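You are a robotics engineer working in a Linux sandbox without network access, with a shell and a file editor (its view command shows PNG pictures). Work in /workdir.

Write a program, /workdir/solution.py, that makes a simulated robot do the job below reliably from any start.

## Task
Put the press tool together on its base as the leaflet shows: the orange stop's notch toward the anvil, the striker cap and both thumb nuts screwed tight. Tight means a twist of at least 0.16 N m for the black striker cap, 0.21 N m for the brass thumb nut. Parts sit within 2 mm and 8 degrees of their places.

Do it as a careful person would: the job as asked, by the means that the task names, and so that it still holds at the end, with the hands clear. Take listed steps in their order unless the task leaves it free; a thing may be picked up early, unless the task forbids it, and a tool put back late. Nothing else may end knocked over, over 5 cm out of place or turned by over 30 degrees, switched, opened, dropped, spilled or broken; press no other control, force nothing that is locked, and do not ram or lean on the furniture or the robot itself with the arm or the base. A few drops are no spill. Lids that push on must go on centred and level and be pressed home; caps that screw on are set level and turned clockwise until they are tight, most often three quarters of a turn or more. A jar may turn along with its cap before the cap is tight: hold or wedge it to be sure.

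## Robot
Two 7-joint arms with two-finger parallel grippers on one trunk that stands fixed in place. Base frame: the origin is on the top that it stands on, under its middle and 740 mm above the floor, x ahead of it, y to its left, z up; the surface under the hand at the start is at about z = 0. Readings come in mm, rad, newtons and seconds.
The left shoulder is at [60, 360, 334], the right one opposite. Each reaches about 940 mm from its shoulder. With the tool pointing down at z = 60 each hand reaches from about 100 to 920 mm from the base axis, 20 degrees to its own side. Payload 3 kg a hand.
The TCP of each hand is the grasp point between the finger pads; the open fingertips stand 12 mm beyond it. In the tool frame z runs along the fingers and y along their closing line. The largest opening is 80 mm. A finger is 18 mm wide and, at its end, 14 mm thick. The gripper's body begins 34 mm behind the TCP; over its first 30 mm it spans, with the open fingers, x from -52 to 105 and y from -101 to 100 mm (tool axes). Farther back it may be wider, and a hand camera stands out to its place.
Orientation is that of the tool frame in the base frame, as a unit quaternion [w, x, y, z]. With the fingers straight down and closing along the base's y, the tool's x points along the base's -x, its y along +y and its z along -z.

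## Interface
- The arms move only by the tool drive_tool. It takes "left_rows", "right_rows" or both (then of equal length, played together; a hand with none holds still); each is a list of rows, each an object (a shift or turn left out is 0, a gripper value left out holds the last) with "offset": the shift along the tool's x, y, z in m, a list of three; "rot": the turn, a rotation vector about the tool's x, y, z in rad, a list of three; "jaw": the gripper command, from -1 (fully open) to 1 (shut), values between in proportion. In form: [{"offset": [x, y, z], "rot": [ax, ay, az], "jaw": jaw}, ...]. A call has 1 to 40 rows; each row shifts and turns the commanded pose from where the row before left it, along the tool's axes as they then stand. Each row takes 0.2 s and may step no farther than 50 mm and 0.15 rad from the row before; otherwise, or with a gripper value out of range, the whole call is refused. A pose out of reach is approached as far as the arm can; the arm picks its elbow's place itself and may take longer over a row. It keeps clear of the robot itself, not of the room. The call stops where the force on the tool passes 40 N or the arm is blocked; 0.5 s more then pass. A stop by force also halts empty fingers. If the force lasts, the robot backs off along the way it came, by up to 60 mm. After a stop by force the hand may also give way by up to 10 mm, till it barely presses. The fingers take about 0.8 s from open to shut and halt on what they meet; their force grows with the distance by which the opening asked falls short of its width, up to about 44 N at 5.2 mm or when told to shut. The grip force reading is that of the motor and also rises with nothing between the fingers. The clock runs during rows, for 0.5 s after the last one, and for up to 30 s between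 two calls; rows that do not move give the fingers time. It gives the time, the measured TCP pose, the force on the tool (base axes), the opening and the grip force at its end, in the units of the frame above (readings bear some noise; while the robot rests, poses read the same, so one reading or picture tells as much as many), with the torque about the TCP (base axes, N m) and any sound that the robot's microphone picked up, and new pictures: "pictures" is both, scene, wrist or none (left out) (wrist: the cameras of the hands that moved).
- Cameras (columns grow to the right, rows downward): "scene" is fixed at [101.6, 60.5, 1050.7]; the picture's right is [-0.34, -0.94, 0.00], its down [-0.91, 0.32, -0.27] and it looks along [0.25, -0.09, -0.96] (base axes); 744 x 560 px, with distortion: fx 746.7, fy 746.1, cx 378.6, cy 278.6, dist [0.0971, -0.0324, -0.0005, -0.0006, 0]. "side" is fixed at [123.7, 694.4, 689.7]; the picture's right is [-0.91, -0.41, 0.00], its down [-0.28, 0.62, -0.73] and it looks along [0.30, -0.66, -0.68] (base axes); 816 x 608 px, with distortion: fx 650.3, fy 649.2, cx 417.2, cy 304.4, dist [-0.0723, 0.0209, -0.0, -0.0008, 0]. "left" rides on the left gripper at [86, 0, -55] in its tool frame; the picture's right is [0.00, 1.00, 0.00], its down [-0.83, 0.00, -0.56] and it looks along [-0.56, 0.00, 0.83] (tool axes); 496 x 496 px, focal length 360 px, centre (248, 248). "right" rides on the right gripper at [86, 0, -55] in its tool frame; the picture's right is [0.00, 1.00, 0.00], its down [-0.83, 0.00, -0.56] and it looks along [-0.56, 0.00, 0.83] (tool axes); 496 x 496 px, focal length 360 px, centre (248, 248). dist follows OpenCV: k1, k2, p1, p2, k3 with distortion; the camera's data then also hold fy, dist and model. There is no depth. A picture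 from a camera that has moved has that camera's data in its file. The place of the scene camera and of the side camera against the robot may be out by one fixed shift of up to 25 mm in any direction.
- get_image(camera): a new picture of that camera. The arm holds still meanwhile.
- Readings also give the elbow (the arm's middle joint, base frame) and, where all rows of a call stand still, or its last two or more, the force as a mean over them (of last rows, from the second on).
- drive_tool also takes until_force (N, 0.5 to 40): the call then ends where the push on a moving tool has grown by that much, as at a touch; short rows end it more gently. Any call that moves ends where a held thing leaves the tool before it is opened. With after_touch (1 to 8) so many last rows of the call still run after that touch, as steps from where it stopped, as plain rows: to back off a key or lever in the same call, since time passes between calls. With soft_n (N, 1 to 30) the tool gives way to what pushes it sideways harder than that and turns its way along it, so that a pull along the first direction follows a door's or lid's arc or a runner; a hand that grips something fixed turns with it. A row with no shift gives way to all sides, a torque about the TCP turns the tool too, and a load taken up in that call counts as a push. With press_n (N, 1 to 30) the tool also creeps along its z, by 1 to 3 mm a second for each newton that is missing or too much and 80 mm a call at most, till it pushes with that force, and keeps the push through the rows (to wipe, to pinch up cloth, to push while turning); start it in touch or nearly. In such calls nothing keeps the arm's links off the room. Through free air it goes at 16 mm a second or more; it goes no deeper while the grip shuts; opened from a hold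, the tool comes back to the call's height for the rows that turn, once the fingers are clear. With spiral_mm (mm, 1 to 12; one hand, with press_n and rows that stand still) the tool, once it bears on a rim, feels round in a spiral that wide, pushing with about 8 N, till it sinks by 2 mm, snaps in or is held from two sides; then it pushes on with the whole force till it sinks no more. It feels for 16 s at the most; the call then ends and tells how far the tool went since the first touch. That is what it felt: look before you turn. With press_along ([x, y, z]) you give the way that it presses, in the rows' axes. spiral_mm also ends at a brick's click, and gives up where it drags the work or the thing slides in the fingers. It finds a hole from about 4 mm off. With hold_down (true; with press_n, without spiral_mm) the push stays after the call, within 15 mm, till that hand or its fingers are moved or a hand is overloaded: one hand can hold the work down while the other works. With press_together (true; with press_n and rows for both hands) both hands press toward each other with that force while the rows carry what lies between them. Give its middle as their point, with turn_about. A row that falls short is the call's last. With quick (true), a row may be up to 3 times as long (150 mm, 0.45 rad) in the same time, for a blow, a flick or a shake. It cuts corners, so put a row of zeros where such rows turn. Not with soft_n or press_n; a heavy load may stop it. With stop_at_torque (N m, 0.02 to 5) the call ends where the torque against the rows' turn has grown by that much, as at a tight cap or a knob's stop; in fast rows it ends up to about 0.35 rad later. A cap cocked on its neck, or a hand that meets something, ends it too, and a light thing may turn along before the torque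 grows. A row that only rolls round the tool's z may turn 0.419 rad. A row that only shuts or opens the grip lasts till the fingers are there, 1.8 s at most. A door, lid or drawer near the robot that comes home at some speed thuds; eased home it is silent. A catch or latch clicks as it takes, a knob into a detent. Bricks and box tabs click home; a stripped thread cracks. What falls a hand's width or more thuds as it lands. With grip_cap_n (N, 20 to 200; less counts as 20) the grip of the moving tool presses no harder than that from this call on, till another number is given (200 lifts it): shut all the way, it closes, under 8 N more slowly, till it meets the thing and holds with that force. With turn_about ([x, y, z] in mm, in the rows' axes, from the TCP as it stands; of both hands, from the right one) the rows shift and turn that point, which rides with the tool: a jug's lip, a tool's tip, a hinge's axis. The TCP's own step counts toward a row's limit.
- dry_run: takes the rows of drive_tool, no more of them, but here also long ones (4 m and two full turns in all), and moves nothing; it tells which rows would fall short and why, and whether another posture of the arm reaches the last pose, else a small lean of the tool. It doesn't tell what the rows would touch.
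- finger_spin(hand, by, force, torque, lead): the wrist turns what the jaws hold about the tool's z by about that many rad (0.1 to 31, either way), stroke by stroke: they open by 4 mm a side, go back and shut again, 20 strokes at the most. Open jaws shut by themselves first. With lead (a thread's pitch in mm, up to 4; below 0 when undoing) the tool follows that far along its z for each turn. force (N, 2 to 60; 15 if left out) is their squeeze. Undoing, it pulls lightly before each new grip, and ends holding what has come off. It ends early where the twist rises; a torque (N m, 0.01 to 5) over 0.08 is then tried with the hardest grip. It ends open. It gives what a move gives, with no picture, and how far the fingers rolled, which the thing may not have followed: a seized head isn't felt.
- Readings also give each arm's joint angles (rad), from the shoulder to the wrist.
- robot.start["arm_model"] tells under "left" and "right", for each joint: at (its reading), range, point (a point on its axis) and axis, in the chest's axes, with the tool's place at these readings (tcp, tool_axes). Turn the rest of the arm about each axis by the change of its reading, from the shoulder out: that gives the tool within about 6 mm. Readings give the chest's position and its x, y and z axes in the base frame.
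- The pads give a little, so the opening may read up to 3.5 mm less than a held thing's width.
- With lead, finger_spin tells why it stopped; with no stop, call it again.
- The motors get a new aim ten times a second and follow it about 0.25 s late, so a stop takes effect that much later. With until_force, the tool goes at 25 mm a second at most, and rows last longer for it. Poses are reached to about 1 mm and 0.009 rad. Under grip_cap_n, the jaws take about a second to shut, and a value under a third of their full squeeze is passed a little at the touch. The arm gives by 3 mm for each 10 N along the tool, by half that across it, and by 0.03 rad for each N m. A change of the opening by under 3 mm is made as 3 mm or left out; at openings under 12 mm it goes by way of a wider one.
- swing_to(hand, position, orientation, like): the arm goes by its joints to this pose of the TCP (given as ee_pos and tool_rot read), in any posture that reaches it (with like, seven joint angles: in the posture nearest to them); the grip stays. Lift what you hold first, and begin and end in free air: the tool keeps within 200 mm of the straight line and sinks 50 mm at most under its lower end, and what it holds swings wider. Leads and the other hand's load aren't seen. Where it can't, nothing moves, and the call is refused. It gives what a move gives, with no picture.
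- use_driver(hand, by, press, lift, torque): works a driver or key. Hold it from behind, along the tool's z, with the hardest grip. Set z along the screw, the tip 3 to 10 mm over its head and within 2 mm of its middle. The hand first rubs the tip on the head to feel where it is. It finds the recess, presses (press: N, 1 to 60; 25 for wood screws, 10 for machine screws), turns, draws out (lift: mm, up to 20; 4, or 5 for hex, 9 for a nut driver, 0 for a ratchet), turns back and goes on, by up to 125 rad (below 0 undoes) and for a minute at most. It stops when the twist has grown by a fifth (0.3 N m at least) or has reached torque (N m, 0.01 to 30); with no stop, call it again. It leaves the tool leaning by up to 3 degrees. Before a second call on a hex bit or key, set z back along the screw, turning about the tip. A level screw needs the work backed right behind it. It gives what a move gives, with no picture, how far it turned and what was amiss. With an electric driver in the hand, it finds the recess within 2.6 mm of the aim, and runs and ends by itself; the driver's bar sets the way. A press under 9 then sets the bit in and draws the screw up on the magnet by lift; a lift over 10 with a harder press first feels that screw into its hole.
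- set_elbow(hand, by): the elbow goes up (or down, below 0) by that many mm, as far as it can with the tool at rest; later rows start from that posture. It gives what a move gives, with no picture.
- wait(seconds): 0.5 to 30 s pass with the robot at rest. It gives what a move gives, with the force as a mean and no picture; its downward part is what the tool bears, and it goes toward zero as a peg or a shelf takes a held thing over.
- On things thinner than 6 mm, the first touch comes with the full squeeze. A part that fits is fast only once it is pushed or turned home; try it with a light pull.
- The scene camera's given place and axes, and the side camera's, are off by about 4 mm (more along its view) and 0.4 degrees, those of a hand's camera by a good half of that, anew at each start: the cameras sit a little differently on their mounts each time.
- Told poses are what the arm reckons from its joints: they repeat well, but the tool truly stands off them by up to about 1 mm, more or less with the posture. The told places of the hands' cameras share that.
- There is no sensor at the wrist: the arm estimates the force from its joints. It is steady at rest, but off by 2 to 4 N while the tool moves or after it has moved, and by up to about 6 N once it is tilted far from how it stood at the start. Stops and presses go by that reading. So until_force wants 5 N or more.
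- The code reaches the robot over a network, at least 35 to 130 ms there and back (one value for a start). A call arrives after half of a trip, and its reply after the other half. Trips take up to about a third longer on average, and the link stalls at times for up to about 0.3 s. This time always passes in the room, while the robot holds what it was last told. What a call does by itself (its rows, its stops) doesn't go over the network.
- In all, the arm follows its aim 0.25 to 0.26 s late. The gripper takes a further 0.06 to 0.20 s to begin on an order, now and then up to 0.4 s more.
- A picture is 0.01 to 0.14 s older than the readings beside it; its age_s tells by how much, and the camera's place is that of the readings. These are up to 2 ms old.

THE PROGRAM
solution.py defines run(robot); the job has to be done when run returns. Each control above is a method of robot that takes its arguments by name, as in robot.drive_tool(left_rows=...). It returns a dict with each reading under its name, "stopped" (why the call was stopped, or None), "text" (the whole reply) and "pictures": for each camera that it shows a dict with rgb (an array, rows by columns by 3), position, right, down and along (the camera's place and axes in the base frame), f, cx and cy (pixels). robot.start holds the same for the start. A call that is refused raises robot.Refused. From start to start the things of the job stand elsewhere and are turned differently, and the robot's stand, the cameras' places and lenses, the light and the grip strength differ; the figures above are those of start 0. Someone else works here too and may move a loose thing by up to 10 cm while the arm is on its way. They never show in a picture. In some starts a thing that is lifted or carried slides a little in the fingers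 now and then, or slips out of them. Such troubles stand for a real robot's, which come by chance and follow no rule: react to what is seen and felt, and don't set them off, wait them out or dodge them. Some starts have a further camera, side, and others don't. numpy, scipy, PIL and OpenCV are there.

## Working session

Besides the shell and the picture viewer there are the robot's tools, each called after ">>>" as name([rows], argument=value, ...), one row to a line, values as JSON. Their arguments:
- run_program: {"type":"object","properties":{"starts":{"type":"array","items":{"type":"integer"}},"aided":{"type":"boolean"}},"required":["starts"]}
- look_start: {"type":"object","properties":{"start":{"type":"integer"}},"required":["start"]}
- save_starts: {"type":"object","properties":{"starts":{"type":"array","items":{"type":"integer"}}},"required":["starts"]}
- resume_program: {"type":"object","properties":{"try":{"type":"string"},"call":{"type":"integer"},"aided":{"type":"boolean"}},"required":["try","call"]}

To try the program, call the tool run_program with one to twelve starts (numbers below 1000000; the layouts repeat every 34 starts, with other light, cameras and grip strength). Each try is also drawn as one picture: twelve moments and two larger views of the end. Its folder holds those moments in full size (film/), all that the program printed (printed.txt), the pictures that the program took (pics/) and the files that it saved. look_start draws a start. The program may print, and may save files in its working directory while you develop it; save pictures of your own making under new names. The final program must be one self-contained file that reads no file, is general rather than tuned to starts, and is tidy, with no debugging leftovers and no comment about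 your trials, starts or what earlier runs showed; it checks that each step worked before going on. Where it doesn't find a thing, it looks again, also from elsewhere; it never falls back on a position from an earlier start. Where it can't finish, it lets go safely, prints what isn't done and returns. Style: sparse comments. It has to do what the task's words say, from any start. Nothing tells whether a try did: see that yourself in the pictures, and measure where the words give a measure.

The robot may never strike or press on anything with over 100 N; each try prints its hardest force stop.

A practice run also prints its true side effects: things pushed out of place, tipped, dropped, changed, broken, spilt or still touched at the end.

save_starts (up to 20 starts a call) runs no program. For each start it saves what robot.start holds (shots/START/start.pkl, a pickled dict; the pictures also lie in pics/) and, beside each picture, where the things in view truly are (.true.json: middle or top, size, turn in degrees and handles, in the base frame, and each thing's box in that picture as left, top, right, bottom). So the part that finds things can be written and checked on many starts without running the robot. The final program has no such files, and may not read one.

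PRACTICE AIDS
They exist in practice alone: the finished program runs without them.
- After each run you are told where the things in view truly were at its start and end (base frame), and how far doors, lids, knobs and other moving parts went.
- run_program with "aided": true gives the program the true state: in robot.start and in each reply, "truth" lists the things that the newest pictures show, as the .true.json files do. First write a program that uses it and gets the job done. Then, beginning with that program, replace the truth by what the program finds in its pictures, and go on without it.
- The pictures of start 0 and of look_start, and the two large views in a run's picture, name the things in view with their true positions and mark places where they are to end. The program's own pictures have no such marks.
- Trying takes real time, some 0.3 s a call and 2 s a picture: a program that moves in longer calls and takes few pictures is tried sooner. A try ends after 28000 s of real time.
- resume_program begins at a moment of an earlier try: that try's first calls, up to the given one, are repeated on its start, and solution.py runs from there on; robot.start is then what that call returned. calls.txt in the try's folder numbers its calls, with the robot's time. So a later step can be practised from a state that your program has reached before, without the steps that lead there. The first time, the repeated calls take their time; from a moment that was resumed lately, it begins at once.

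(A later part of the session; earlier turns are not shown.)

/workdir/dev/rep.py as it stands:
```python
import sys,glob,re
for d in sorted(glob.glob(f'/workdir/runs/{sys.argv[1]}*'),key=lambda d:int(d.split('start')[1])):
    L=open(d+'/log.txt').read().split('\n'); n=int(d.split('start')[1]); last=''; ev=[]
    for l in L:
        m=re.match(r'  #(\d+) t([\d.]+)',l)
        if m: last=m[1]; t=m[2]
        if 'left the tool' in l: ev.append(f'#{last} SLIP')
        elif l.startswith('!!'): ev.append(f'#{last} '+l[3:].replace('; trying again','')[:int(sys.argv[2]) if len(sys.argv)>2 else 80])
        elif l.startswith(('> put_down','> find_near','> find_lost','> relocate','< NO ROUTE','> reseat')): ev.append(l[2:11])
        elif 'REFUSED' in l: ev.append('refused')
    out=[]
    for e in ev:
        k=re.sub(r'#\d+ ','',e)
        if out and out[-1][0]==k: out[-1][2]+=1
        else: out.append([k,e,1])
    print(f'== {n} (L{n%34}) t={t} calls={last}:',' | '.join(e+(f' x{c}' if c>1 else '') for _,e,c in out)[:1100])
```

>>> run_program(starts=[318,319,320,321,322,323,324,325,326,327,328,329], aided=true)

```text
start 318: the program ran to its end; ended at 797 s after 554 calls; force stops 0; side effects: none; picture: runs/036_start318/film.png
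truly, at the start (base frame, mm): press tool base middle [236.0, -72.0, 61.0], turned 127.0 degrees; brass anvil middle [390.0, 55.0, 11.0], turned 27.0 degrees; steel dowel middle [389.0, -295.0, 23.0], turned -79.0 degrees; steel dowel middle [397.0, -334.0, 23.0], turned -79.0 degrees; orange back stop middle [128.0, 73.0, 6.0], turned -23.0 degrees; black stop collar middle [334.0, -219.0, 13.0], turned -1.0 degrees; blue die spring middle [399.0, -119.0, 16.0], turned 36.0 degrees; black stop collar middle [411.0, -64.0, 13.0], turned 82.0 degrees; blue die spring middle [480.0, -315.0, 16.0], turned 160.0 degrees; silver stripper plate middle [211.0, 251.0, 18.0], turned -103.0 degrees; red top plate middle [375.0, 199.0, 19.0], turned -106.0 degrees; steel punch middle [534.0, -369.0, 34.0], turned -42.0 degrees; black striker cap middle [198.0, -212.0, 16.0], turned -63.0 degrees; brass thumb nut middle [293.0, -327.0, 8.0], turned 5.0 degrees; brass thumb nut middle [274.0, -400.0, 8.0], turned -121.0 degrees; press tool leaflet middle [625.0, -73.0, 133.0], turned -92.0 degrees
truly, at the end (base frame, mm): press tool base middle [236.0, -72.0, 61.0], turned 127.0 degrees; brass anvil middle [236.0, -71.0, 25.0], turned -11.0 degrees; steel dowel middle [222.0, -113.0, 31.0], turned -144.0 degrees; steel dowel middle [193.0, -74.0, 31.0], turned -98.0 degrees; orange back stop middle [209.0, -92.0, 30.0], turned 127.0 degrees; black stop collar middle [272.0, -120.0, 37.0], turned 38.0 degrees; blue die spring middle [272.0, -120.0, 74.0], turned 27.0 degrees; black stop collar middle [200.0, -24.0, 37.0], turned 89.0 degrees; blue die spring middle [200.0, -23.0, 74.0], turned -134.0 degrees; silver stripper plate middle [236.0, -72.0, 54.0], turned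 -53.0 degrees; red top plate middle [236.0, -72.0, 100.0], turned 126.0 degrees; steel punch middle [236.0, -72.0, 85.0], turned 24.0 degrees; black striker cap middle [236.0, -72.0, 120.0], turned -57.0 degrees; brass thumb nut middle [272.0, -120.0, 112.0], turned 9.0 degrees; brass thumb nut middle [200.0, -24.0, 112.0], turned 82.0 degrees
The press tool is together.

start 319: the program ran to its end; ended at 930 s after 626 calls; force stops 0; side effects: none; picture: runs/036_start319/film.png
truly, at the start (base frame, mm): press tool base middle [241.0, -4.0, 61.0], turned -89.0 degrees; brass anvil middle [267.0, -212.0, 11.0], turned 160.0 degrees; steel dowel middle [236.0, -316.0, 23.0], turned -74.0 degrees; steel dowel middle [246.0, -354.0, 23.0], turned -74.0 degrees; orange back stop middle [316.0, 142.0, 6.0], turned -57.0 degrees; black stop collar middle [347.0, 64.0, 13.0], turned 66.0 degrees; blue die spring middle [428.0, -6.0, 16.0], turned 86.0 degrees; black stop collar middle [372.0, -230.0, 13.0], turned 174.0 degrees; blue die spring middle [367.0, -182.0, 16.0], turned 118.0 degrees; silver stripper plate middle [236.0, 290.0, 18.0], turned -110.0 degrees; red top plate middle [127.0, 93.0, 10.0], turned 106.0 degrees; steel punch middle [146.0, -151.0, 34.0], turned 13.0 degrees; black striker cap middle [493.0, -344.0, 16.0], turned -47.0 degrees; brass thumb nut middle [57.0, -172.0, 8.0], turned 84.0 degrees; brass thumb nut middle [83.0, -53.0, 8.0], turned -51.0 degrees; press tool leaflet middle [566.0, -29.0, 133.0], turned -86.0 degrees
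truly, at the end (base frame, mm): press tool base middle [240.0, -4.0, 61.0], turned -89.0 degrees; brass anvil middle [240.0, -4.0, 25.0], turned -169.0 degrees; steel dowel middle [275.0, 20.0, 31.0], turned -134.0 degrees; steel dowel middle [276.0, -28.0, 31.0], turned -134.0 degrees; orange back stop middle [273.0, -4.0, 30.0], turned -88.0 degrees; black stop collar middle [239.0, 56.0, 37.0], turned 67.0 degrees; blue die spring middle [238.0, 56.0, 74.0], turned 98.0 degrees; black stop collar middle [241.0, -64.0, 37.0], turned -96.0 degrees; blue die spring middle [241.0, -64.0, 74.0], turned 103.0 degrees; silver stripper plate middle [240.0, -4.0, 54.0], turned -89.0 degrees; red top plate middle [240.0, -5.0, 100.0], turned 91.0 degrees; steel punch middle [240.0, -5.0, 85.0], turned 26.0 degrees; black striker cap middle [240.0, -5.0, 120.0], turned -16.0 degrees; brass thumb nut middle [241.0, -64.0, 112.0], turned -38.0 degrees; brass thumb nut middle [239.0, 56.0, 112.0], turned -23.0 degrees
The press tool is together.

start 320: the program ran to its end; ended at 1116 s after 710 calls; force stops 0; side effects: none; picture: runs/036_start320/film.png
truly, at the start (base frame, mm): press tool base middle [384.0, -373.0, 61.0], turned 2.0 degrees; brass anvil middle [266.0, -481.0, 11.0], turned 116.0 degrees; steel dowel middle [380.0, -627.0, 23.0], turned -90.0 degrees; steel dowel middle [380.0, -667.0, 23.0], turned -90.0 degrees; orange back stop middle [329.0, -230.0, 6.0], turned -143.0 degrees; black stop collar middle [437.0, -203.0, 13.0], turned 140.0 degrees; blue die spring middle [420.0, -528.0, 16.0], turned -40.0 degrees; black stop collar middle [343.0, -560.0, 13.0], turned 176.0 degrees; blue die spring middle [484.0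, -687.0, 16.0], turned 174.0 degrees; silver stripper plate middle [369.0, -5.0, 18.0], turned -123.0 degrees; red top plate middle [205.0, -330.0, 10.0], turned 81.0 degrees; steel punch middle [196.0, -483.0, 34.0], turned 51.0 degrees; black striker cap middle [121.0, -702.0, 16.0], turned -149.0 degrees; brass thumb nut middle [250.0, -607.0, 8.0], turned -57.0 degrees; brass thumb nut middle [298.0, -741.0, 8.0], turned 140.0 degrees; press tool leaflet middle [611.0, -400.0, 133.0], turned -85.0 degrees
truly, at the end (base frame, mm): press tool base middle [384.0, -372.0, 61.0], turned 2.0 degrees; brass anvil middle [384.0, -372.0, 25.0], turned -17.0 degrees; steel dowel middle [359.0, -337.0, 31.0], turned -144.0 degrees; steel dowel middle [406.0, -335.0, 31.0], turned 145.0 degrees; orange back stop middle [383.0, -338.0, 30.0], turned 4.0 degrees; black stop collar middle [444.0, -369.0, 37.0], turned 100.0 degrees; blue die spring middle [324.0, -375.0, 74.0], turned -8.0 degrees; black stop collar middle [324.0, -374.0, 37.0], turned -155.0 degrees; blue die spring middle [444.0, -369.0, 74.0], turned -171.0 degrees; silver stripper plate middle [384.0, -372.0, 54.0], turned -178.0 degrees; red top plate middle [384.0, -372.0, 100.0], turned -178.0 degrees; steel punch middle [384.0, -371.0, 85.0], turned 69.0 degrees; black striker cap middle [384.0, -372.0, 120.0], turned -72.0 degrees; brass thumb nut middle [324.0, -374.0, 112.0], turned -42.0 degrees; brass thumb nut middle [444.0, -369.0, 112.0], turned 144.0 degrees
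The press tool is together.

start 321: the program ran to its end; ended at 1163 s after 740 calls; force stops 0; side effects: none; picture: runs/036_start321/film.png
truly, at the start (base frame, mm): press tool base middle [315.0, -438.0, 61.0], turned -90.0 degrees; brass anvil middle [72.0, -603.0, 11.0], turned -151.0 degrees; steel dowel middle [271.0, -650.0, 23.0], turned -80.0 degrees; steel dowel middle [278.0, -690.0, 23.0], turned -80.0 degrees; orange back stop middle [481.0, -378.0, 6.0], turned -123.0 degrees; black stop collar middle [340.0, -806.0, 13.0], turned -143.0 degrees; blue die spring middle [145.0, -720.0, 16.0], turned -147.0 degrees; black stop collar middle [183.0, -460.0, 13.0], turned 93.0 degrees; blue die spring middle [416.0, -718.0, 16.0], turned -162.0 degrees; silver stripper plate middle [190.0, -212.0, 18.0], turned -62.0 degrees; red top plate middle [283.0, -123.0, 23.0], turned -56.0 degrees; steel punch middle [128.0, -778.0, 34.0], turned 3.0 degrees; black striker cap middle [362.0, -706.0, 16.0], turned 12.0 degrees; brass thumb nut middle [193.0, -543.0, 8.0], turned 133.0 degrees; brass thumb nut middle [426.0, -557.0, 8.0], turned 49.0 degrees; yellow flat plunger middle [368.0, 37.0, 21.0], turned -90.0 degrees
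truly, at the end (base frame, mm): press tool base middle [315.0, -438.0, 61.0], turned -90.0 degrees; brass anvil middle [315.0, -438.0, 25.0], turned -62.0 degrees; steel dowel middle [351.0, -414.0, 31.0], turned -30.0 degrees; steel dowel middle [351.0, -462.0, 31.0], turned -44.0 degrees; orange back stop middle [349.0, -439.0, 30.0], turned -90.0 degrees; black stop collar middle [315.0, -498.0, 37.0], turned 83.0 degrees; blue die spring middle [316.0, -498.0, 74.0], turned -91.0 degrees; black stop collar middle [315.0, -378.0, 37.0], turned 165.0 degrees; blue die spring middle [315.0, -377.0, 74.0], turned -114.0 degrees; silver stripper plate middle [315.0, -438.0, 54.0], turned -90.0 degrees; red top plate middle [315.0, -438.0, 100.0], turned 89.0 degrees; steel punch middle [315.0, -438.0, 85.0], turned 78.0 degrees; black striker cap middle [315.0, -438.0, 120.0], turned 23.0 degrees; brass thumb nut middle [315.0, -378.0, 112.0], turned -169.0 degrees; brass thumb nut middle [315.0, -498.0, 112.0], turned 17.0 degrees
The press tool is together.

start 322: the program ran to its end; ended at 805 s after 548 calls; force stops 0; side effects: none; picture: runs/036_start322/film.png
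truly, at the start (base frame, mm): press tool base middle [317.0, -113.0, 61.0], turned 91.0 degrees; brass anvil middle [266.0, -386.0, 11.0], turned 31.0 degrees; steel dowel middle [366.0, -447.0, 23.0], turned -98.0 degrees; steel dowel middle [360.0, -486.0, 23.0], turned -98.0 degrees; orange back stop middle [334.0, 48.0, 6.0], turned -23.0 degrees; black stop collar middle [143.0, -203.0, 13.0], turned -21.0 degrees; blue die spring middle [210.0, -201.0, 16.0], turned -76.0 degrees; black stop collar middle [252.0, -442.0, 13.0], turned -144.0 degrees; blue die spring middle [445.0, -286.0, 16.0], turned 136.0 degrees; silver stripper plate middle [224.0, 193.0, 18.0], turned -105.0 degrees; red top plate middle [465.0, -72.0, 10.0], turned -90.0 degrees; steel punch middle [160.0, -259.0, 34.0], turned 139.0 degrees; black striker cap middle [146.0, -550.0, 16.0], turned 65.0 degrees; brass thumb nut middle [464.0, -372.0, 8.0], turned -138.0 degrees; brass thumb nut middle [269.0, -252.0, 8.0], turned -132.0 degrees; press tool leaflet middle [622.0, -150.0, 133.0], turned -89.0 degrees
truly, at the end (base frame, mm): press tool base middle [316.0, -113.0, 61.0], turned 91.0 degrees; brass anvil middle [316.0, -113.0, 25.0], turned 17.0 degrees; steel dowel middle [281.0, -138.0, 31.0], turned 32.0 degrees; steel dowel middle [279.0, -90.0, 31.0], turned 91.0 degrees; orange back stop middle [282.0, -113.0, 30.0], turned 91.0 degrees; black stop collar middle [317.0, -173.0, 37.0], turned 25.0 degrees; blue die spring middle [318.0, -173.0, 74.0], turned -65.0 degrees; black stop collar middle [314.0, -53.0, 37.0], turned 157.0 degrees; blue die spring middle [315.0, -53.0, 74.0], turned 157.0 degrees; silver stripper plate middle [316.0, -113.0, 54.0],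 turned -88.0 degrees; red top plate middle [316.0, -114.0, 100.0], turned -89.0 degrees; steel punch middle [316.0, -114.0, 85.0], turned -175.0 degrees; black striker cap middle [316.0, -114.0, 120.0], turned 52.0 degrees; brass thumb nut middle [315.0, -53.0, 112.0], turned -123.0 degrees; brass thumb nut middle [318.0, -173.0, 112.0], turned -142.0 degrees
The press tool is together.

start 323: the program ran to its end; ended at 766 s after 523 calls; force stops 0; side effects: none; picture: runs/036_start323/film.png
truly, at the start (base frame, mm): press tool base middle [241.0, 18.0, 61.0], turned 39.0 degrees; brass anvil middle [222.0, -398.0, 11.0], turned -23.0 degrees; steel dowel middle [380.0, -327.0, 23.0], turned -90.0 degrees; steel dowel middle [380.0, -367.0, 23.0], turned -90.0 degrees; orange back stop middle [377.0, -138.0, 6.0], turned 72.0 degrees; black stop collar middle [289.0, -127.0, 13.0], turned -51.0 degrees; blue die spring middle [320.0, -245.0, 16.0], turned -46.0 degrees; black stop collar middle [163.0, -192.0, 13.0], turned 110.0 degrees; blue die spring middle [471.0, -314.0, 16.0], turned 173.0 degrees; silver stripper plate middle [237.0, 278.0, 18.0], turned -99.0 degrees; red top plate middle [371.0, 261.0, 24.0], turned -150.0 degrees; steel punch middle [584.0, -372.0, 34.0], turned -126.0 degrees; black striker cap middle [538.0, -301.0, 16.0], turned 32.0 degrees; brass thumb nut middle [241.0, -248.0, 8.0], turned -23.0 degrees; brass thumb nut middle [380.0, -544.0, 8.0], turned 125.0 degrees; press tool leaflet middle [594.0, -21.0, 133.0], turned -87.0 degrees
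truly, at the end (base frame, mm): press tool base middle [241.0, 18.0, 61.0], turned 39.0 degrees; brass anvil middle [240.0, 18.0, 25.0], turned -105.0 degrees; steel dowel middle [200.0, 31.0, 31.0], turned -82.0 degrees; steel dowel middle [237.0, 61.0, 31.0], turned -82.0 degrees; orange back stop middle [220.0, 44.0, 30.0], turned 39.0 degrees; black stop collar middle [194.0, -20.0, 37.0], turned -58.0 degrees; blue die spring middle [194.0, -20.0, 74.0], turned -42.0 degrees; black stop collar middle [288.0, 55.0, 37.0], turned -31.0 degrees; blue die spring middle [287.0, 55.0, 74.0], turned -133.0 degrees; silver stripper plate middle [241.0, 18.0, 54.0], turned 39.0 degrees; red top plate middle [241.0, 17.0, 100.0], turned -142.0 degrees; steel punch middle [241.0, 17.0, 85.0], turned -42.0 degrees; black striker cap middle [241.0, 17.0, 120.0], turned 69.0 degrees; brass thumb nut middle [194.0, -20.0, 112.0], turned -45.0 degrees; brass thumb nut middle [288.0, 55.0, 112.0], turned -150.0 degrees
The press tool is together.

start 324: the program ran to its end; ended at 865 s after 571 calls; force stops 0; side effects: none; picture: runs/036_start324/film.png
truly, at the start (base frame, mm): press tool base middle [405.0, 120.0, 61.0], turned 110.0 degrees; brass anvil middle [481.0, -78.0, 11.0], turned -2.0 degrees; steel dowel middle [376.0, -252.0, 23.0], turned -92.0 degrees; steel dowel middle [374.0, -292.0, 23.0], turned -92.0 degrees; orange back stop middle [109.0, 177.0, 6.0], turned 47.0 degrees; black stop collar middle [297.0, -300.0, 13.0], turned -109.0 degrees; blue die spring middle [255.0, -185.0, 16.0], turned -164.0 degrees; black stop collar middle [197.0, 108.0, 13.0], turned 21.0 degrees; blue die spring middle [151.0, -35.0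, 16.0], turned 174.0 degrees; silver stripper plate middle [378.0, 350.0, 18.0], turned -84.0 degrees; red top plate middle [507.0, 443.0, 17.0], turned 34.0 degrees; steel punch middle [445.0, -214.0, 34.0], turned -123.0 degrees; black striker cap middle [256.0, 60.0, 16.0], turned -32.0 degrees; brass thumb nut middle [419.0, -74.0, 8.0], turned 94.0 degrees; brass thumb nut middle [295.0, -11.0, 8.0], turned -172.0 degrees; press tool leaflet middle [621.0, 64.0, 133.0], turned -92.0 degrees
truly, at the end (base frame, mm): press tool base middle [405.0, 120.0, 61.0], turned 110.0 degrees; brass anvil middle [405.0, 120.0, 25.0], turned -12.0 degrees; steel dowel middle [380.0, 85.0, 31.0], turned -71.0 degrees; steel dowel middle [363.0, 131.0, 31.0], turned -70.0 degrees; orange back stop middle [374.0, 109.0, 30.0], turned 110.0 degrees; black stop collar middle [385.0, 177.0, 37.0], turned -45.0 degrees; blue die spring middle [385.0, 177.0, 74.0], turned -131.0 degrees; black stop collar middle [426.0, 63.0, 37.0], turned -4.0 degrees; blue die spring middle [425.0, 64.0, 74.0], turned -154.0 degrees; silver stripper plate middle [406.0, 120.0, 54.0], turned -70.0 degrees; red top plate middle [405.0, 120.0, 100.0], turned -71.0 degrees; steel punch middle [405.0, 120.0, 85.0], turned -87.0 degrees; black striker cap middle [405.0, 120.0, 120.0], turned 1.0 degrees; brass thumb nut middle [426.0, 64.0, 112.0], turned 85.0 degrees; brass thumb nut middle [385.0, 176.0, 112.0], turned 161.0 degrees
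The press tool is together.

start 325: the program ran to its end; ended at 985 s after 620 calls; force stops 0; side effects: none; picture: runs/036_start325/film.png
truly, at the start (base frame, mm): press tool base middle [242.0, -62.0, 61.0], turned 109.0 degrees; brass anvil middle [250.0, -293.0, 11.0], turned 59.0 degrees; steel dowel middle [365.0, -344.0, 23.0], turned -94.0 degrees; steel dowel middle [362.0, -384.0, 23.0], turned -94.0 degrees; orange back stop middle [80.0, -214.0, 6.0], turned -176.0 degrees; black stop collar middle [244.0, -345.0, 13.0], turned -82.0 degrees; blue die spring middle [318.0, -195.0, 16.0], turned 123.0 degrees; black stop collar middle [404.0, -83.0, 13.0], turned 97.0 degrees; blue die spring middle [319.0, -574.0, 16.0], turned -104.0 degrees; silver stripper plate middle [215.0, 150.0, 18.0], turned -65.0 degrees; red top plate middle [379.0, 107.0, 18.0], turned -79.0 degrees; steel punch middle [472.0, -260.0, 34.0], turned -61.0 degrees; black striker cap middle [210.0, -553.0, 16.0], turned -88.0 degrees; brass thumb nut middle [447.0, -531.0, 8.0], turned -113.0 degrees; brass thumb nut middle [431.0, -595.0, 8.0], turned 156.0 degrees; press tool leaflet middle [627.0, -82.0, 133.0], turned -90.0 degrees
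truly, at the end (base frame, mm): press tool base middle [242.0, -62.0, 61.0], turned 109.0 degrees; brass anvil middle [242.0, -62.0, 25.0], turned 78.0 degrees; steel dowel middle [216.0, -96.0, 31.0], turned -160.0 degrees; steel dowel middle [200.0, -51.0, 31.0], turned 8.0 degrees; orange back stop middle [210.0, -73.0, 30.0], turned 109.0 degrees; black stop collar middle [221.0, -5.0, 37.0], turned 177.0 degrees; blue die spring middle [261.0, -118.0, 74.0], turned 127.0 degrees; black stop collar middle [262.0, -118.0, 37.0], turned 87.0 degrees; silver stripper plate middle [242.0, -62.0, 54.0], turned -71.0 degrees; red top plate middle [242.0, -62.0, 100.0], turned -71.0 degrees; steel punch middle [242.0, -62.0, 85.0], turned -61.0 degrees; black striker cap middle [242.0, -62.0, 120.0], turned -114.0 degrees; brass thumb nut middle [262.0, -118.0, 112.0], turned -124.0 degrees; brass thumb nut middle [222.0, -5.0, 112.0], turned -109.0 degrees
The press tool is together.

start 326: the program ran to its end; ended at 792 s after 539 calls; force stops 0; side effects: none; picture: runs/036_start326/film.png
truly, at the start (base frame, mm): press tool base middle [298.0, 13.0, 61.0], turned -162.0 degrees; brass anvil middle [374.0, -104.0, 11.0], turned 46.0 degrees; steel dowel middle [376.0, -253.0, 23.0], turned -77.0 degrees; steel dowel middle [385.0, -292.0, 23.0], turned -77.0 degrees; orange back stop middle [139.0, -53.0, 6.0], turned 176.0 degrees; black stop collar middle [437.0, 62.0, 13.0], turned 76.0 degrees; blue die spring middle [432.0, 5.0, 16.0], turned 45.0 degrees; black stop collar middle [138.0, 2.0, 13.0], turned 118.0 degrees; blue die spring middle [188.0, -122.0, 16.0], turned -157.0 degrees; silver stripper plate middle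 [228.0, 263.0, 18.0], turned -89.0 degrees; red top plate middle [413.0, 274.0, 17.0], turned 101.0 degrees; steel punch middle [302.0, -129.0, 34.0], turned -131.0 degrees; black striker cap middle [279.0, -274.0, 16.0], turned 175.0 degrees; brass thumb nut middle [489.0, -309.0, 8.0], turned -163.0 degrees; brass thumb nut middle [245.0, 138.0, 8.0], turned 154.0 degrees; press tool leaflet middle [616.0, -6.0, 133.0], turned -86.0 degrees
truly, at the end (base frame, mm): press tool base middle [298.0, 13.0, 61.0], turned -163.0 degrees; brass anvil middle [297.0, 13.0, 25.0], turned 48.0 degrees; steel dowel middle [331.0, -14.0, 31.0], turned 92.0 degrees; steel dowel middle [286.0, -28.0, 31.0], turned -73.0 degrees; orange back stop middle [308.0, -19.0, 30.0], turned -162.0 degrees; black stop collar middle [355.0, 31.0, 37.0], turned 53.0 degrees; blue die spring middle [355.0, 31.0, 74.0], turned 41.0 degrees; black stop collar middle [240.0, -4.0, 37.0], turned 99.0 degrees; blue die spring middle [240.0, -5.0, 74.0], turned -140.0 degrees; silver stripper plate middle [298.0, 13.0, 54.0], turned -163.0 degrees; red top plate middle [298.0, 13.0, 100.0], turned 17.0 degrees; steel punch middle [298.0, 13.0, 85.0], turned -129.0 degrees; black striker cap middle [298.0, 13.0, 120.0], turned -154.0 degrees; brass thumb nut middle [240.0, -5.0, 112.0], turned 115.0 degrees; brass thumb nut middle [355.0, 31.0, 112.0], turned 129.0 degrees
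The press tool is together.

start 327: the program ran to its end; ended at 959 s after 623 calls; force stops 0; side effects: none; picture: runs/036_start327/film.png
truly, at the start (base frame, mm): press tool base middle [154.0, -134.0, 61.0], turned -45.0 degrees; brass anvil middle [206.0, -295.0, 11.0], turned 141.0 degrees; steel dowel middle [368.0, -444.0, 23.0], turned -87.0 degrees; steel dowel middle [370.0, -484.0, 23.0], turned -87.0 degrees; orange back stop middle [327.0, -48.0, 6.0], turned 16.0 degrees; black stop collar middle [434.0, -99.0, 13.0], turned 104.0 degrees; blue die spring middle [286.0, -285.0, 16.0], turned -140.0 degrees; black stop collar middle [539.0, -451.0, 13.0], turned -140.0 degrees; blue die spring middle [350.0, -653.0, 16.0], turned 13.0 degrees; silver stripper plate middle [278.0, 180.0, 18.0], turned -99.0 degrees; red top plate middle [378.0, 124.0, 24.0], turned 67.0 degrees; steel punch middle [363.0, -388.0, 34.0], turned 53.0 degrees; black striker cap middle [369.0, -269.0, 16.0], turned 177.0 degrees; brass thumb nut middle [143.0, -448.0, 8.0], turned 53.0 degrees; brass thumb nut middle [245.0, -568.0, 8.0], turned -62.0 degrees; press tool leaflet middle [597.0, -144.0, 133.0], turned -91.0 degrees
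truly, at the end (base frame, mm): press tool base middle [154.0, -134.0, 61.0], turned -45.0 degrees; brass anvil middle [154.0, -134.0, 25.0], turned -144.0 degrees; steel dowel middle [162.0, -92.0, 31.0], turned -14.0 degrees; steel dowel middle [196.0, -126.0, 31.0], turned -13.0 degrees; orange back stop middle [177.0, -110.0, 30.0], turned -46.0 degrees; black stop collar middle [111.0, -91.0, 37.0], turned 43.0 degrees; blue die spring middle [111.0, -91.0, 74.0], turned -173.0 degrees; black stop collar middle [196.0, -177.0, 37.0], turned -51.0 degrees; blue die spring middle [196.0, -177.0, 74.0], turned -42.0 degrees; silver stripper plate middle [154.0, -133.0, 54.0], turned 135.0 degrees; red top plate middle [153.0, -134.0, 100.0], turned 134.0 degrees; steel punch middle [153.0, -133.0, 85.0], turned -72.0 degrees; black striker cap middle [153.0, -134.0, 120.0], turned 162.0 degrees; brass thumb nut middle [112.0, -91.0, 112.0], turned 117.0 degrees; brass thumb nut middle [196.0, -177.0, 112.0], turned -22.0 degrees
The press tool is together.

start 328: the program ran to its end; ended at 873 s after 613 calls; force stops 0; side effects: none; picture: runs/036_start328/film.png
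truly, at the start (base frame, mm): press tool base middle [201.0, 104.0, 61.0], turned -180.0 degrees; brass anvil middle [202.0, -109.0, 11.0], turned 82.0 degrees; steel dowel middle [447.0, -251.0, 23.0], turned -65.0 degrees; steel dowel middle [464.0, -287.0, 23.0], turned -65.0 degrees; orange back stop middle [158.0, 261.0, 6.0], turned -109.0 degrees; black stop collar middle [347.0, -117.0, 13.0], turned -45.0 degrees; blue die spring middle [207.0, -220.0, 16.0], turned 172.0 degrees; black stop collar middle [439.0, 13.0, 13.0], turned -89.0 degrees; blue die spring middle [197.0, -58.0, 16.0], turned -168.0 degrees; silver stripper plate middle [298.0, 300.0, 18.0], turned -84.0 degrees; red top plate middle [417.0, 367.0, 17.0], turned -179.0 degrees; steel punch middle [69.0, -113.0, 34.0], turned 51.0 degrees; black striker cap middle [357.0, 72.0, 16.0], turned -81.0 degrees; brass thumb nut middle [384.0, -42.0, 8.0], turned -84.0 degrees; brass thumb nut middle [315.0, -26.0, 8.0], turned -65.0 degrees; press tool leaflet middle [598.0, 67.0, 133.0], turned -90.0 degrees
truly, at the end (base frame, mm): press tool base middle [201.0, 103.0, 61.0], turned -180.0 degrees; brass anvil middle [201.0, 103.0, 25.0], turned -158.0 degrees; steel dowel middle [225.0, 67.0, 31.0], turned 30.0 degrees; steel dowel middle [177.0, 67.0, 31.0], turned -9.0 degrees; orange back stop middle [201.0, 70.0, 30.0], turned -180.0 degrees; black stop collar middle [141.0, 103.0, 37.0], turned -157.0 degrees; blue die spring middle [141.0, 103.0, 74.0], turned -22.0 degrees; black stop collar middle [261.0, 104.0, 37.0], turned -68.0 degrees; blue die spring middle [261.0, 104.0, 74.0], turned -167.0 degrees; silver stripper plate middle [201.0, 104.0, 54.0], turned 0.0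 degrees; red top plate middle [201.0, 103.0, 100.0], turned -180.0 degrees; steel punch middle [200.0, 103.0, 85.0], turned 36.0 degrees; black striker cap middle [201.0, 103.0, 120.0], turned -66.0 degrees; brass thumb nut middle [141.0, 103.0, 112.0], turned -59.0 degrees; brass thumb nut middle [261.0, 104.0, 112.0], turned -105.0 degrees
The press tool is together.

start 329: the program ran to its end; ended at 884 s after 606 calls; force stops 0; side effects: none; picture: runs/036_start329/film.png
truly, at the start (base frame, mm): press tool base middle [344.0, 88.0, 61.0], turned 95.0 degrees; brass anvil middle [108.0, -143.0, 11.0], turned 148.0 degrees; steel dowel middle [385.0, -145.0, 23.0], turned -107.0 degrees; steel dowel middle [373.0, -183.0, 23.0], turned -107.0 degrees; orange back stop middle [398.0, 439.0, 6.0], turned 36.0 degrees; black stop collar middle [210.0, -95.0, 13.0], turned -149.0 degrees; blue die spring middle [258.0, -274.0, 16.0], turned 104.0 degrees; black stop collar middle [445.0, -62.0, 13.0], turned -140.0 degrees; blue die spring middle [401.0, -335.0, 16.0], turned 90.0 degrees; silver stripper plate middle [294.0, 297.0, 18.0], turned -76.0 degrees; red top plate middle [142.0, 172.0, 10.0], turned -157.0 degrees; steel punch middle [256.0, -216.0, 34.0], turned 75.0 degrees; black striker cap middle [212.0, -164.0, 16.0], turned 169.0 degrees; brass thumb nut middle [179.0, -333.0, 8.0], turned -123.0 degrees; brass thumb nut middle [437.0, -395.0, 8.0], turned 162.0 degrees; press tool leaflet middle [607.0, 71.0, 133.0], turned -91.0 degrees
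truly, at the end (base frame, mm): press tool base middle [343.0, 89.0, 61.0], turned 95.0 degrees; brass anvil middle [343.0, 89.0, 25.0], turned -147.0 degrees; steel dowel middle [310.0, 62.0, 31.0], turned -40.0 degrees; steel dowel middle [305.0, 109.0, 31.0], turned -100.0 degrees; orange back stop middle [310.0, 86.0, 30.0], turned 95.0 degrees; black stop collar middle [338.0, 149.0, 37.0], turned -114.0 degrees; blue die spring middle [349.0, 29.0, 74.0], turned 163.0 degrees; black stop collar middle [349.0, 29.0, 37.0], turned -119.0 degrees; blue die spring middle [339.0, 148.0, 74.0], turned 166.0 degrees; silver stripper plate middle [343.0, 88.0, 54.0], turned -85.0 degrees; red top plate middle [344.0, 89.0, 100.0], turned -85.0 degrees; steel punch middle [344.0, 89.0, 85.0], turned 110.0 degrees; black striker cap middle [344.0, 89.0, 120.0], turned -156.0 degrees; brass thumb nut middle [349.0, 29.0, 112.0], turned 164.0 degrees; brass thumb nut middle [338.0, 148.0, 112.0], turned -144.0 degrees
The press tool is together.
```

```bash
cd /workdir && python3 dev/rep.py 036 200 | head -150
```

```text
== 318 (L12) t=796.6 calls=554: refused | find_near | #554 The press tool is together.
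== 319 (L13) t=930.3 calls=626: #140 SLIP x2 | find_lost | #244 SLIP | #244 the plate is not in the fingers | find_lost | #626 The press tool is together.
== 320 (L14) t=1115.8 calls=710: find_near | #114 SLIP x2 | find_lost | #196 SLIP | #196 the collar is not in the fingers | find_lost | #302 SLIP x2 | find_lost | #710 The press tool is together.
== 321 (L15) t=1163.3 calls=740: find_near | #242 the plate slid in the fingers | #740 The press tool is together.
== 322 (L16) t=805.1 calls=548: #227 the plate has tipped in the fingers | put_down  | #548 The press tool is together.
== 323 (L17) t=766.1 calls=523: #207 the spring slid in the fingers | #523 The press tool is together.
== 324 (L18) t=865.0 calls=571: find_near | refused x4 | #571 The press tool is together.
== 325 (L19) t=985.4 calls=620: put_down  | refused | #289 SLIP x2 | find_lost | #620 The press tool is together.
== 326 (L20) t=792.0 calls=539: #65 the dowel slid in the fingers | find_near | #539 The press tool is together.
== 327 (L21) t=958.6 calls=623: find_near | relocate_ x2 | put_down  | #623 The press tool is together.
== 328 (L22) t=872.6 calls=613: refused x18 | #119 the right arm finds no clear way | #174 SLIP x2 | find_lost | #613 The press tool is together.
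== 329 (L23) t=884.3 calls=606: find_near | refused x16 | #262 the left arm finds no clear way | #606 The press tool is together.
```

```bash
cd /workdir && grep -n -B3 -A2 "REFUSED" runs/036_start328/log.txt | cut -c1-260 | head -60; echo; grep -n "REFUSED" runs/036_start329/log.txt | cut -c1-260 | head -20; cat src/45_rig.py
```

```text
50-  #30 t102.5 swing l [425.6 301.1 171.5] F [-1.4 -1.   2.2] Tz -0.03 gap 80.1 0.1   
51-  #31 pic left
52-  #32 t107.6 swing l [528.3 360.1 625.7] F [-2.3 -0.6  0.1] Tz -0.13 gap 80.1 0.1   
53:  #33 REFUSED swing_to it found no way there; nothing moved [230.7 262.4 202.8] [1.27, 0.43, 0.04, 1.82, -0.02, 0.89, 0.79]
54-  #34 t110.2 swing r [537.6   2.5 434.6] F [-0.6 -1.5  0.5] Tz 0.22 gap 80.1 0.1   
55-  #35 t112.8 swing r [231.2 261.9 203.3] F [0.4 0.  1.3] Tz 0.12 gap 80.1 0.1   
--
72-  #47 t131.6 drive l [ 202.2 -108.8   84.4] F [-0.3  0.1  0. ] Tz -0.1 gap 29.6 31.2   
73-> deliver left seat:anvil
74-  #48 t135.7 swing l [ 242.2 -136.5  146.2] F [-2.  -0.8  1.3] Tz 0.13 gap 29.6 30.2   
75:  #49 REFUSED swing_to it found no way there; nothing moved [216.  -24.  148.7] [0.77, 0.15, 0.62, 2.45, 2.37, -0.28, -0.37]
76-  #50 t137.3 swing l [254.5 -88.5 153.2] F [-0.3 -0.1  2.2] Tz 0.06 gap 29.6 30.9   
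77-  #51 t138.9 swing l [215.9 -23.5 148.5] F [-0.1 -2.7  0.8] Tz -0.03 gap 29.6 31.3   
--
166-> pick <stop [155.1 260.5   6. ] tilt 0 s0.93 sh0.93 n274 t0.87 c0.00 err [-2.9 -0.5  0. ] true tilt 0> leg(right 1.9 gap 80.0) grip(72 1.7 askew 0.0 lie 0) leg(right 2.1 gap 80)
167-  #102 t200.2 drive r [175.9  67.9  71.6] F [-0.1 -0.2  0.7] Tz 0.05 gap 79.8 0.1   
168-  #103 t202.3 swing r [346.2  48.4 168.1] F [ 1.4 -1.5  0. ] Tz 0.11 gap 79.8 0.2   
169:  #104 REFUSED swing_to it found no way there; nothing moved [169.4 255.2 125.2] [1.43, 0.52, -0.13, 1.92, 0.74, 0.82, -2.04]
170-  #105 t203.7 swing r [277.9 162.6 149.7] F [ 2.4 -0.7 -0.1] Tz 0.07 gap 79.8 0.1   
171:  #106 REFUSED swing_to it found no way there; nothing moved [169.4 255.2 125.2] [1.43, 0.52, -0.13, 1.92, 0.74, 0.82, -2.04]
172-  #107 t204.9 swing r [229.  212.8 137.8] F [ 0.9 -1.3  1. ] Tz -0.01 gap 79.8 0.1   
173:  #108 REFUSED swing_to it found no way there; nothing moved [169.4 255.2 125.2] [1.43, 0.52, -0.13, 1.92, 0.74, 0.82, -2.04]
174-  #109 t205.8 swing r [200.6 235.3 131.2] F [ 0.7  0.7 -1.4] Tz 0.24 gap 79.8 0.1   
175:  #110 REFUSED swing_to it found no way there; nothing moved [169.4 255.2 125.2] [1.43, 0.52, -0.13, 1.92, 0.74, 0.82, -2.04]
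176:  #111 REFUSED swing_to it found no way there; nothing moved [169.4 255.2  73.2] [1.41, 0.63, -0.1, 1.89, 0.79, 0.75, -2.1]
177-  #112 t206.9 swing r [185.1 246.4 102.8] F [1.  0.1 1.7] Tz 0.17 gap 79.8 0.0   
178:  #113 REFUSED swing_to it found no way there; nothing moved [169.4 255.2  73.2] [1.41, 0.63, -0.1, 1.89, 0.79, 0.75, -2.1]
179:  #114 REFUSED swing_to it found no way there; nothing moved [177.4 250.9  88. ] [1.36, 0.59, -0.06, 1.92, 0.75, 0.74, -2.04]
180:  #115 REFUSED swing_to it found no way there; nothing moved [181.4 248.7  95.6] [1.33, 0.56, -0.04, 1.93, 0.72, 0.73, -2.01]
181:  #116 REFUSED swing_to it found no way there; nothing moved [169.4 255.2  73.2] [1.41, 0.63, -0.1, 1.89, 0.79, 0.75, -2.1]
182:  #117 REFUSED swing_to it found no way there; nothing moved [177.4 250.9  88. ] [1.36, 0.59, -0.06, 1.92, 0.75, 0.74, -2.04]
183:  #118 REFUSED swing_to it found no way there; nothing moved [181.4 248.7  95.6] [1.33, 0.56, -0.04, 1.93, 0.72, 0.73, -2.01]
184-  #119 t208.0 swing r [183.1 247.6  99.1] F [-0.1  0.7  2.1] Tz 0.28 gap 79.8 0.1   
185:  #120 REFUSED swing_to it found no way there; nothing moved [181.4 248.7  95.6] [1.33, 0.56, -0.04, 1.93, 0.72, 0.73, -2.01]
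186:  #121 REFUSED swing_to it found no way there; nothing moved [169.4 255.2  73.2] [1.41, 0.63, -0.1, 1.89, 0.79, 0.75, -2.1]
187:  #122 REFUSED swing_to it found no way there; nothing moved [176.5 251.6  86.3] [1.36, 0.59, -0.06, 1.92, 0.74, 0.74, -2.05]
188:  #123 REFUSED swing_to it found no way there; nothing moved [180.  249.8  93. ] [1.33, 0.57, -0.03, 1.93, 0.72, 0.73, -2.02]
189:  #124 REFUSED swing_to it found no way there; nothing moved [181.8 248.9  96.3] [1.32, 0.56, -0.02, 1.93, 0.71, 0.73, -2.0]
190-!! the right arm finds no clear way; trying again
191-> recover seat:stop

396:  #238 REFUSED swing_to it found no way there; nothing moved [141.7 172.2  74. ] [1.77, 0.16, -0.78, 2.81, -2.65, -0.24, 0.92]
398:  #240 REFUSED swing_to it found no way there; nothing moved [141.7 172.2  74. ] [1.77, 0.16, -0.78, 2.81, -2.65, -0.24, 0.92]
400:  #242 REFUSED swing_to it found no way there; nothing moved [141.7 172.2  74. ] [1.77, 0.16, -0.78, 2.81, -2.65, -0.24, 0.92]
402:  #244 REFUSED swing_to it found no way there; nothing moved [141.7 172.2  74. ] [1.77, 0.16, -0.78, 2.81, -2.65, -0.24, 0.92]
403:  #245 REFUSED swing_to it found no way there; nothing moved [141.7 172.2  74. ] [1.77, 0.16, -0.78, 2.81, -2.65, -0.24, 0.92]
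405:  #247 REFUSED swing_to it found no way there; nothing moved [141.7 172.2  74. ] [1.77, 0.16, -0.78, 2.81, -2.65, -0.24, 0.92]
407:  #249 REFUSED swing_to it found no way there; nothing moved [141.7 172.2  74. ] [1.77, 0.16, -0.78, 2.81, -2.65, -0.24, 0.92]
409:  #251 REFUSED swing_to it found no way there; nothing moved [141.7 172.2  74. ] [1.77, 0.16, -0.78, 2.81, -2.65, -0.24, 0.92]
410:  #252 REFUSED swing_to it found no way there; nothing moved [141.7 172.2  74. ] [1.77, 0.16, -0.78, 2.81, -2.65, -0.24, 0.92]
412:  #254 REFUSED swing_to it found no way there; nothing moved [141.7 172.2  74. ] [1.77, 0.16, -0.78, 2.81, -2.65, -0.24, 0.92]
414:  #256 REFUSED swing_to it found no way there; nothing moved [141.7 172.2  74. ] [1.77, 0.16, -0.78, 2.81, -2.65, -0.24, 0.92]
415:  #257 REFUSED swing_to it found no way there; nothing moved [141.8 170.5  74.1] [1.8, 0.16, -0.83, 2.82, -2.6, -0.24, 0.86]
416:  #258 REFUSED swing_to it found no way there; nothing moved [141.7 172.2  74. ] [1.77, 0.16, -0.78, 2.81, -2.65, -0.24, 0.92]
417:  #259 REFUSED swing_to it found no way there; nothing moved [141.8 170.5  74.1] [1.8, 0.16, -0.83, 2.82, -2.6, -0.24, 0.86]
419:  #261 REFUSED swing_to it found no way there; nothing moved [141.8 170.5  74.1] [1.8, 0.16, -0.83, 2.82, -2.6, -0.24, 0.86]
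421:  #263 REFUSED swing_to it found no way there; nothing moved [141.8 170.5  74.1] [1.8, 0.16, -0.83, 2.82, -2.6, -0.24, 0.86]


class Leg:
    """Poses that a hand runs through with a given opening, and the pose of the part at the last of them.

    Once it is planned, `hand` is the hand and `q` its posture at the first pose.
    """

    def __init__(self, cost, poses, gap, part=None):
        self.cost, self.poses, self.gap, self.part = cost, poses, gap, part
        self.hand = self.q = None


def best_leg(planner, hand, options, limit=np.inf):
    """The cheapest of the legs that the arm can run, or None."""
    best = None
    least = {end: planner.least_cost(end, hand.q) for end in {option.poses[-1] for option in options}}
    for option in sorted(options, key=lambda leg: leg.cost + least[leg.poses[-1]]):
        if option.cost + least[option.poses[-1]] + 0.2 >= limit:
            break
        found = planner.reach(option.poses, hand_balls(option.gap), hand.q, limit - option.cost)
        if found:
            best = copy.copy(option)
            best.cost, best.hand, best.q = found[0] + option.cost, hand, found[1]
            limit = best.cost
    return best


class Rig:
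    """The robot, its latest readings and what it knows of the room."""

    def __init__(self, robot):
        self.robot, self.reading = robot, dict(robot.start)
        self.hands = [Hand(self, name) for name in ("left", "right")]
        self.room = Room()
        self.rng = np.random.default_rng(0)
        self.bumps = 0

    def call(self, control, **arguments):
        """Runs a control; returns why it was stopped or refused, or None."""
        try:
            reply = getattr(self.robot, control)(**arguments)
        except self.robot.Refused as refusal:
            return f"refused: {refusal}"
        self.reading.update(reply)
        return reply["stopped"]

    def other(self, hand):
        return self.hands[hand is self.hands[0]]

    def planner(self, hand, skip=(), as_it_stands=False):
        other = self.other(hand)
        return Planner(hand.arm, self.room, other.arm, other.q if as_it_stands else None, skip)

    def make_way(self, hand, postures):
        """Parks the other arm, if need be, clear of the postures that this one is to take."""
        other = self.other(hand)
        wanted = np.concatenate([body_balls(hand.arm, q) for q in [hand.q] + list(postures)])

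        def room_left(q):
            balls = body_balls(other.arm, q)[FIRST_UPPER + 3:]
            apart = np.linalg.norm(balls[:, None, :3] - wanted[:, :3], axis=-1) - balls[:, 3:] - wanted[:, 3]
            return min(apart.min(), 130)

        best = room_left(other.q) + 30
        if best < 130 or other.pose.pos[2] < 300:
            clear = self.planner(other).gap(np.array(PARKED), other.balls()) > 20
            for q in sorted(itertools.compress(PARKED, clear), key=lambda q: -room_left(q)):
                if (room_left(q) > best or other.pose.pos[2] < 300) and self.swing(other, q):
                    break

    def hop(self, hand, goal, halvings=3):
        """Swings straight to a posture, by halves where the robot refuses the whole; False if it doesn't get there."""
        half = (hand.q + goal) / 2
        stopped = hand.swing(goal)
        if stopped and not stopped.startswith("refused"):
            self.bumps += 1
            raise (Trouble if self.bumps < 6 else Hopeless)(f"the {hand.name} arm was stopped on its way: {stopped}")
        return not stopped or halvings > 0 and all(self.hop(hand, q, halvings - 1) for q in (half, goal))

    def swing(self, hand, goal):
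        """Takes an arm to a posture by a clear way; False if there is none."""
        for _ in range(4):
            if np.abs(hand.q - goal).max() < 0.03:
                return True
            route = self.planner(hand, as_it_stands=True).route(hand.q, goal, hand.balls(), self.rng)
            if route is None:
                break
            if hand.load:
                route = [q for a, b in zip([hand.q] + route, route) for q in hand.arm.hops(a, b)]
            for q in route:
                if not self.hop(hand, q):
                    break
                if q is not route[-1] and np.abs(hand.arm.balls(hand.q) - hand.arm.balls(q)).max() > 40:
                    break
            else:
                return True
        return False

    def go(self, hand, goal, later=()):
        self.make_way(hand, [goal, *later])
        if not self.swing(hand, goal):
            hand.arm.shunned = np.r_[hand.arm.shunned, [goal]]
            raise Trouble(f"the {hand.name} arm finds no clear way")

    def look_at(self, target, distance, bearing=None, hands=None):
        """A list with a picture of a spot, looking along the bearing if an arm can; empty if no arm gets there."""
        options = []
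        for lean, yaw in itertools.product((-0.3, 0.0), np.arange(12) * np.pi / 6):
            rot = rot_z(yaw) @ TOOL_DOWN @ rot_y(lean)
            tool = Pose(target - rot @ CAMERA_MOUNT(distance * UP), rot)
            options.append(Leg(0 if bearing is None else 1.5 * abs(wrap(yaw - bearing)), [tool], OPEN))
        legs = [best_leg(self.planner(hand), hand, options) for hand in hands or self.hands if not hand.load]
        for leg in sorted(filter(None, legs), key=lambda leg: leg.cost):
            self.make_way(leg.hand, [leg.q])
            if self.swing(leg.hand, leg.q):
                return [leg.hand.picture()]
        return []
```

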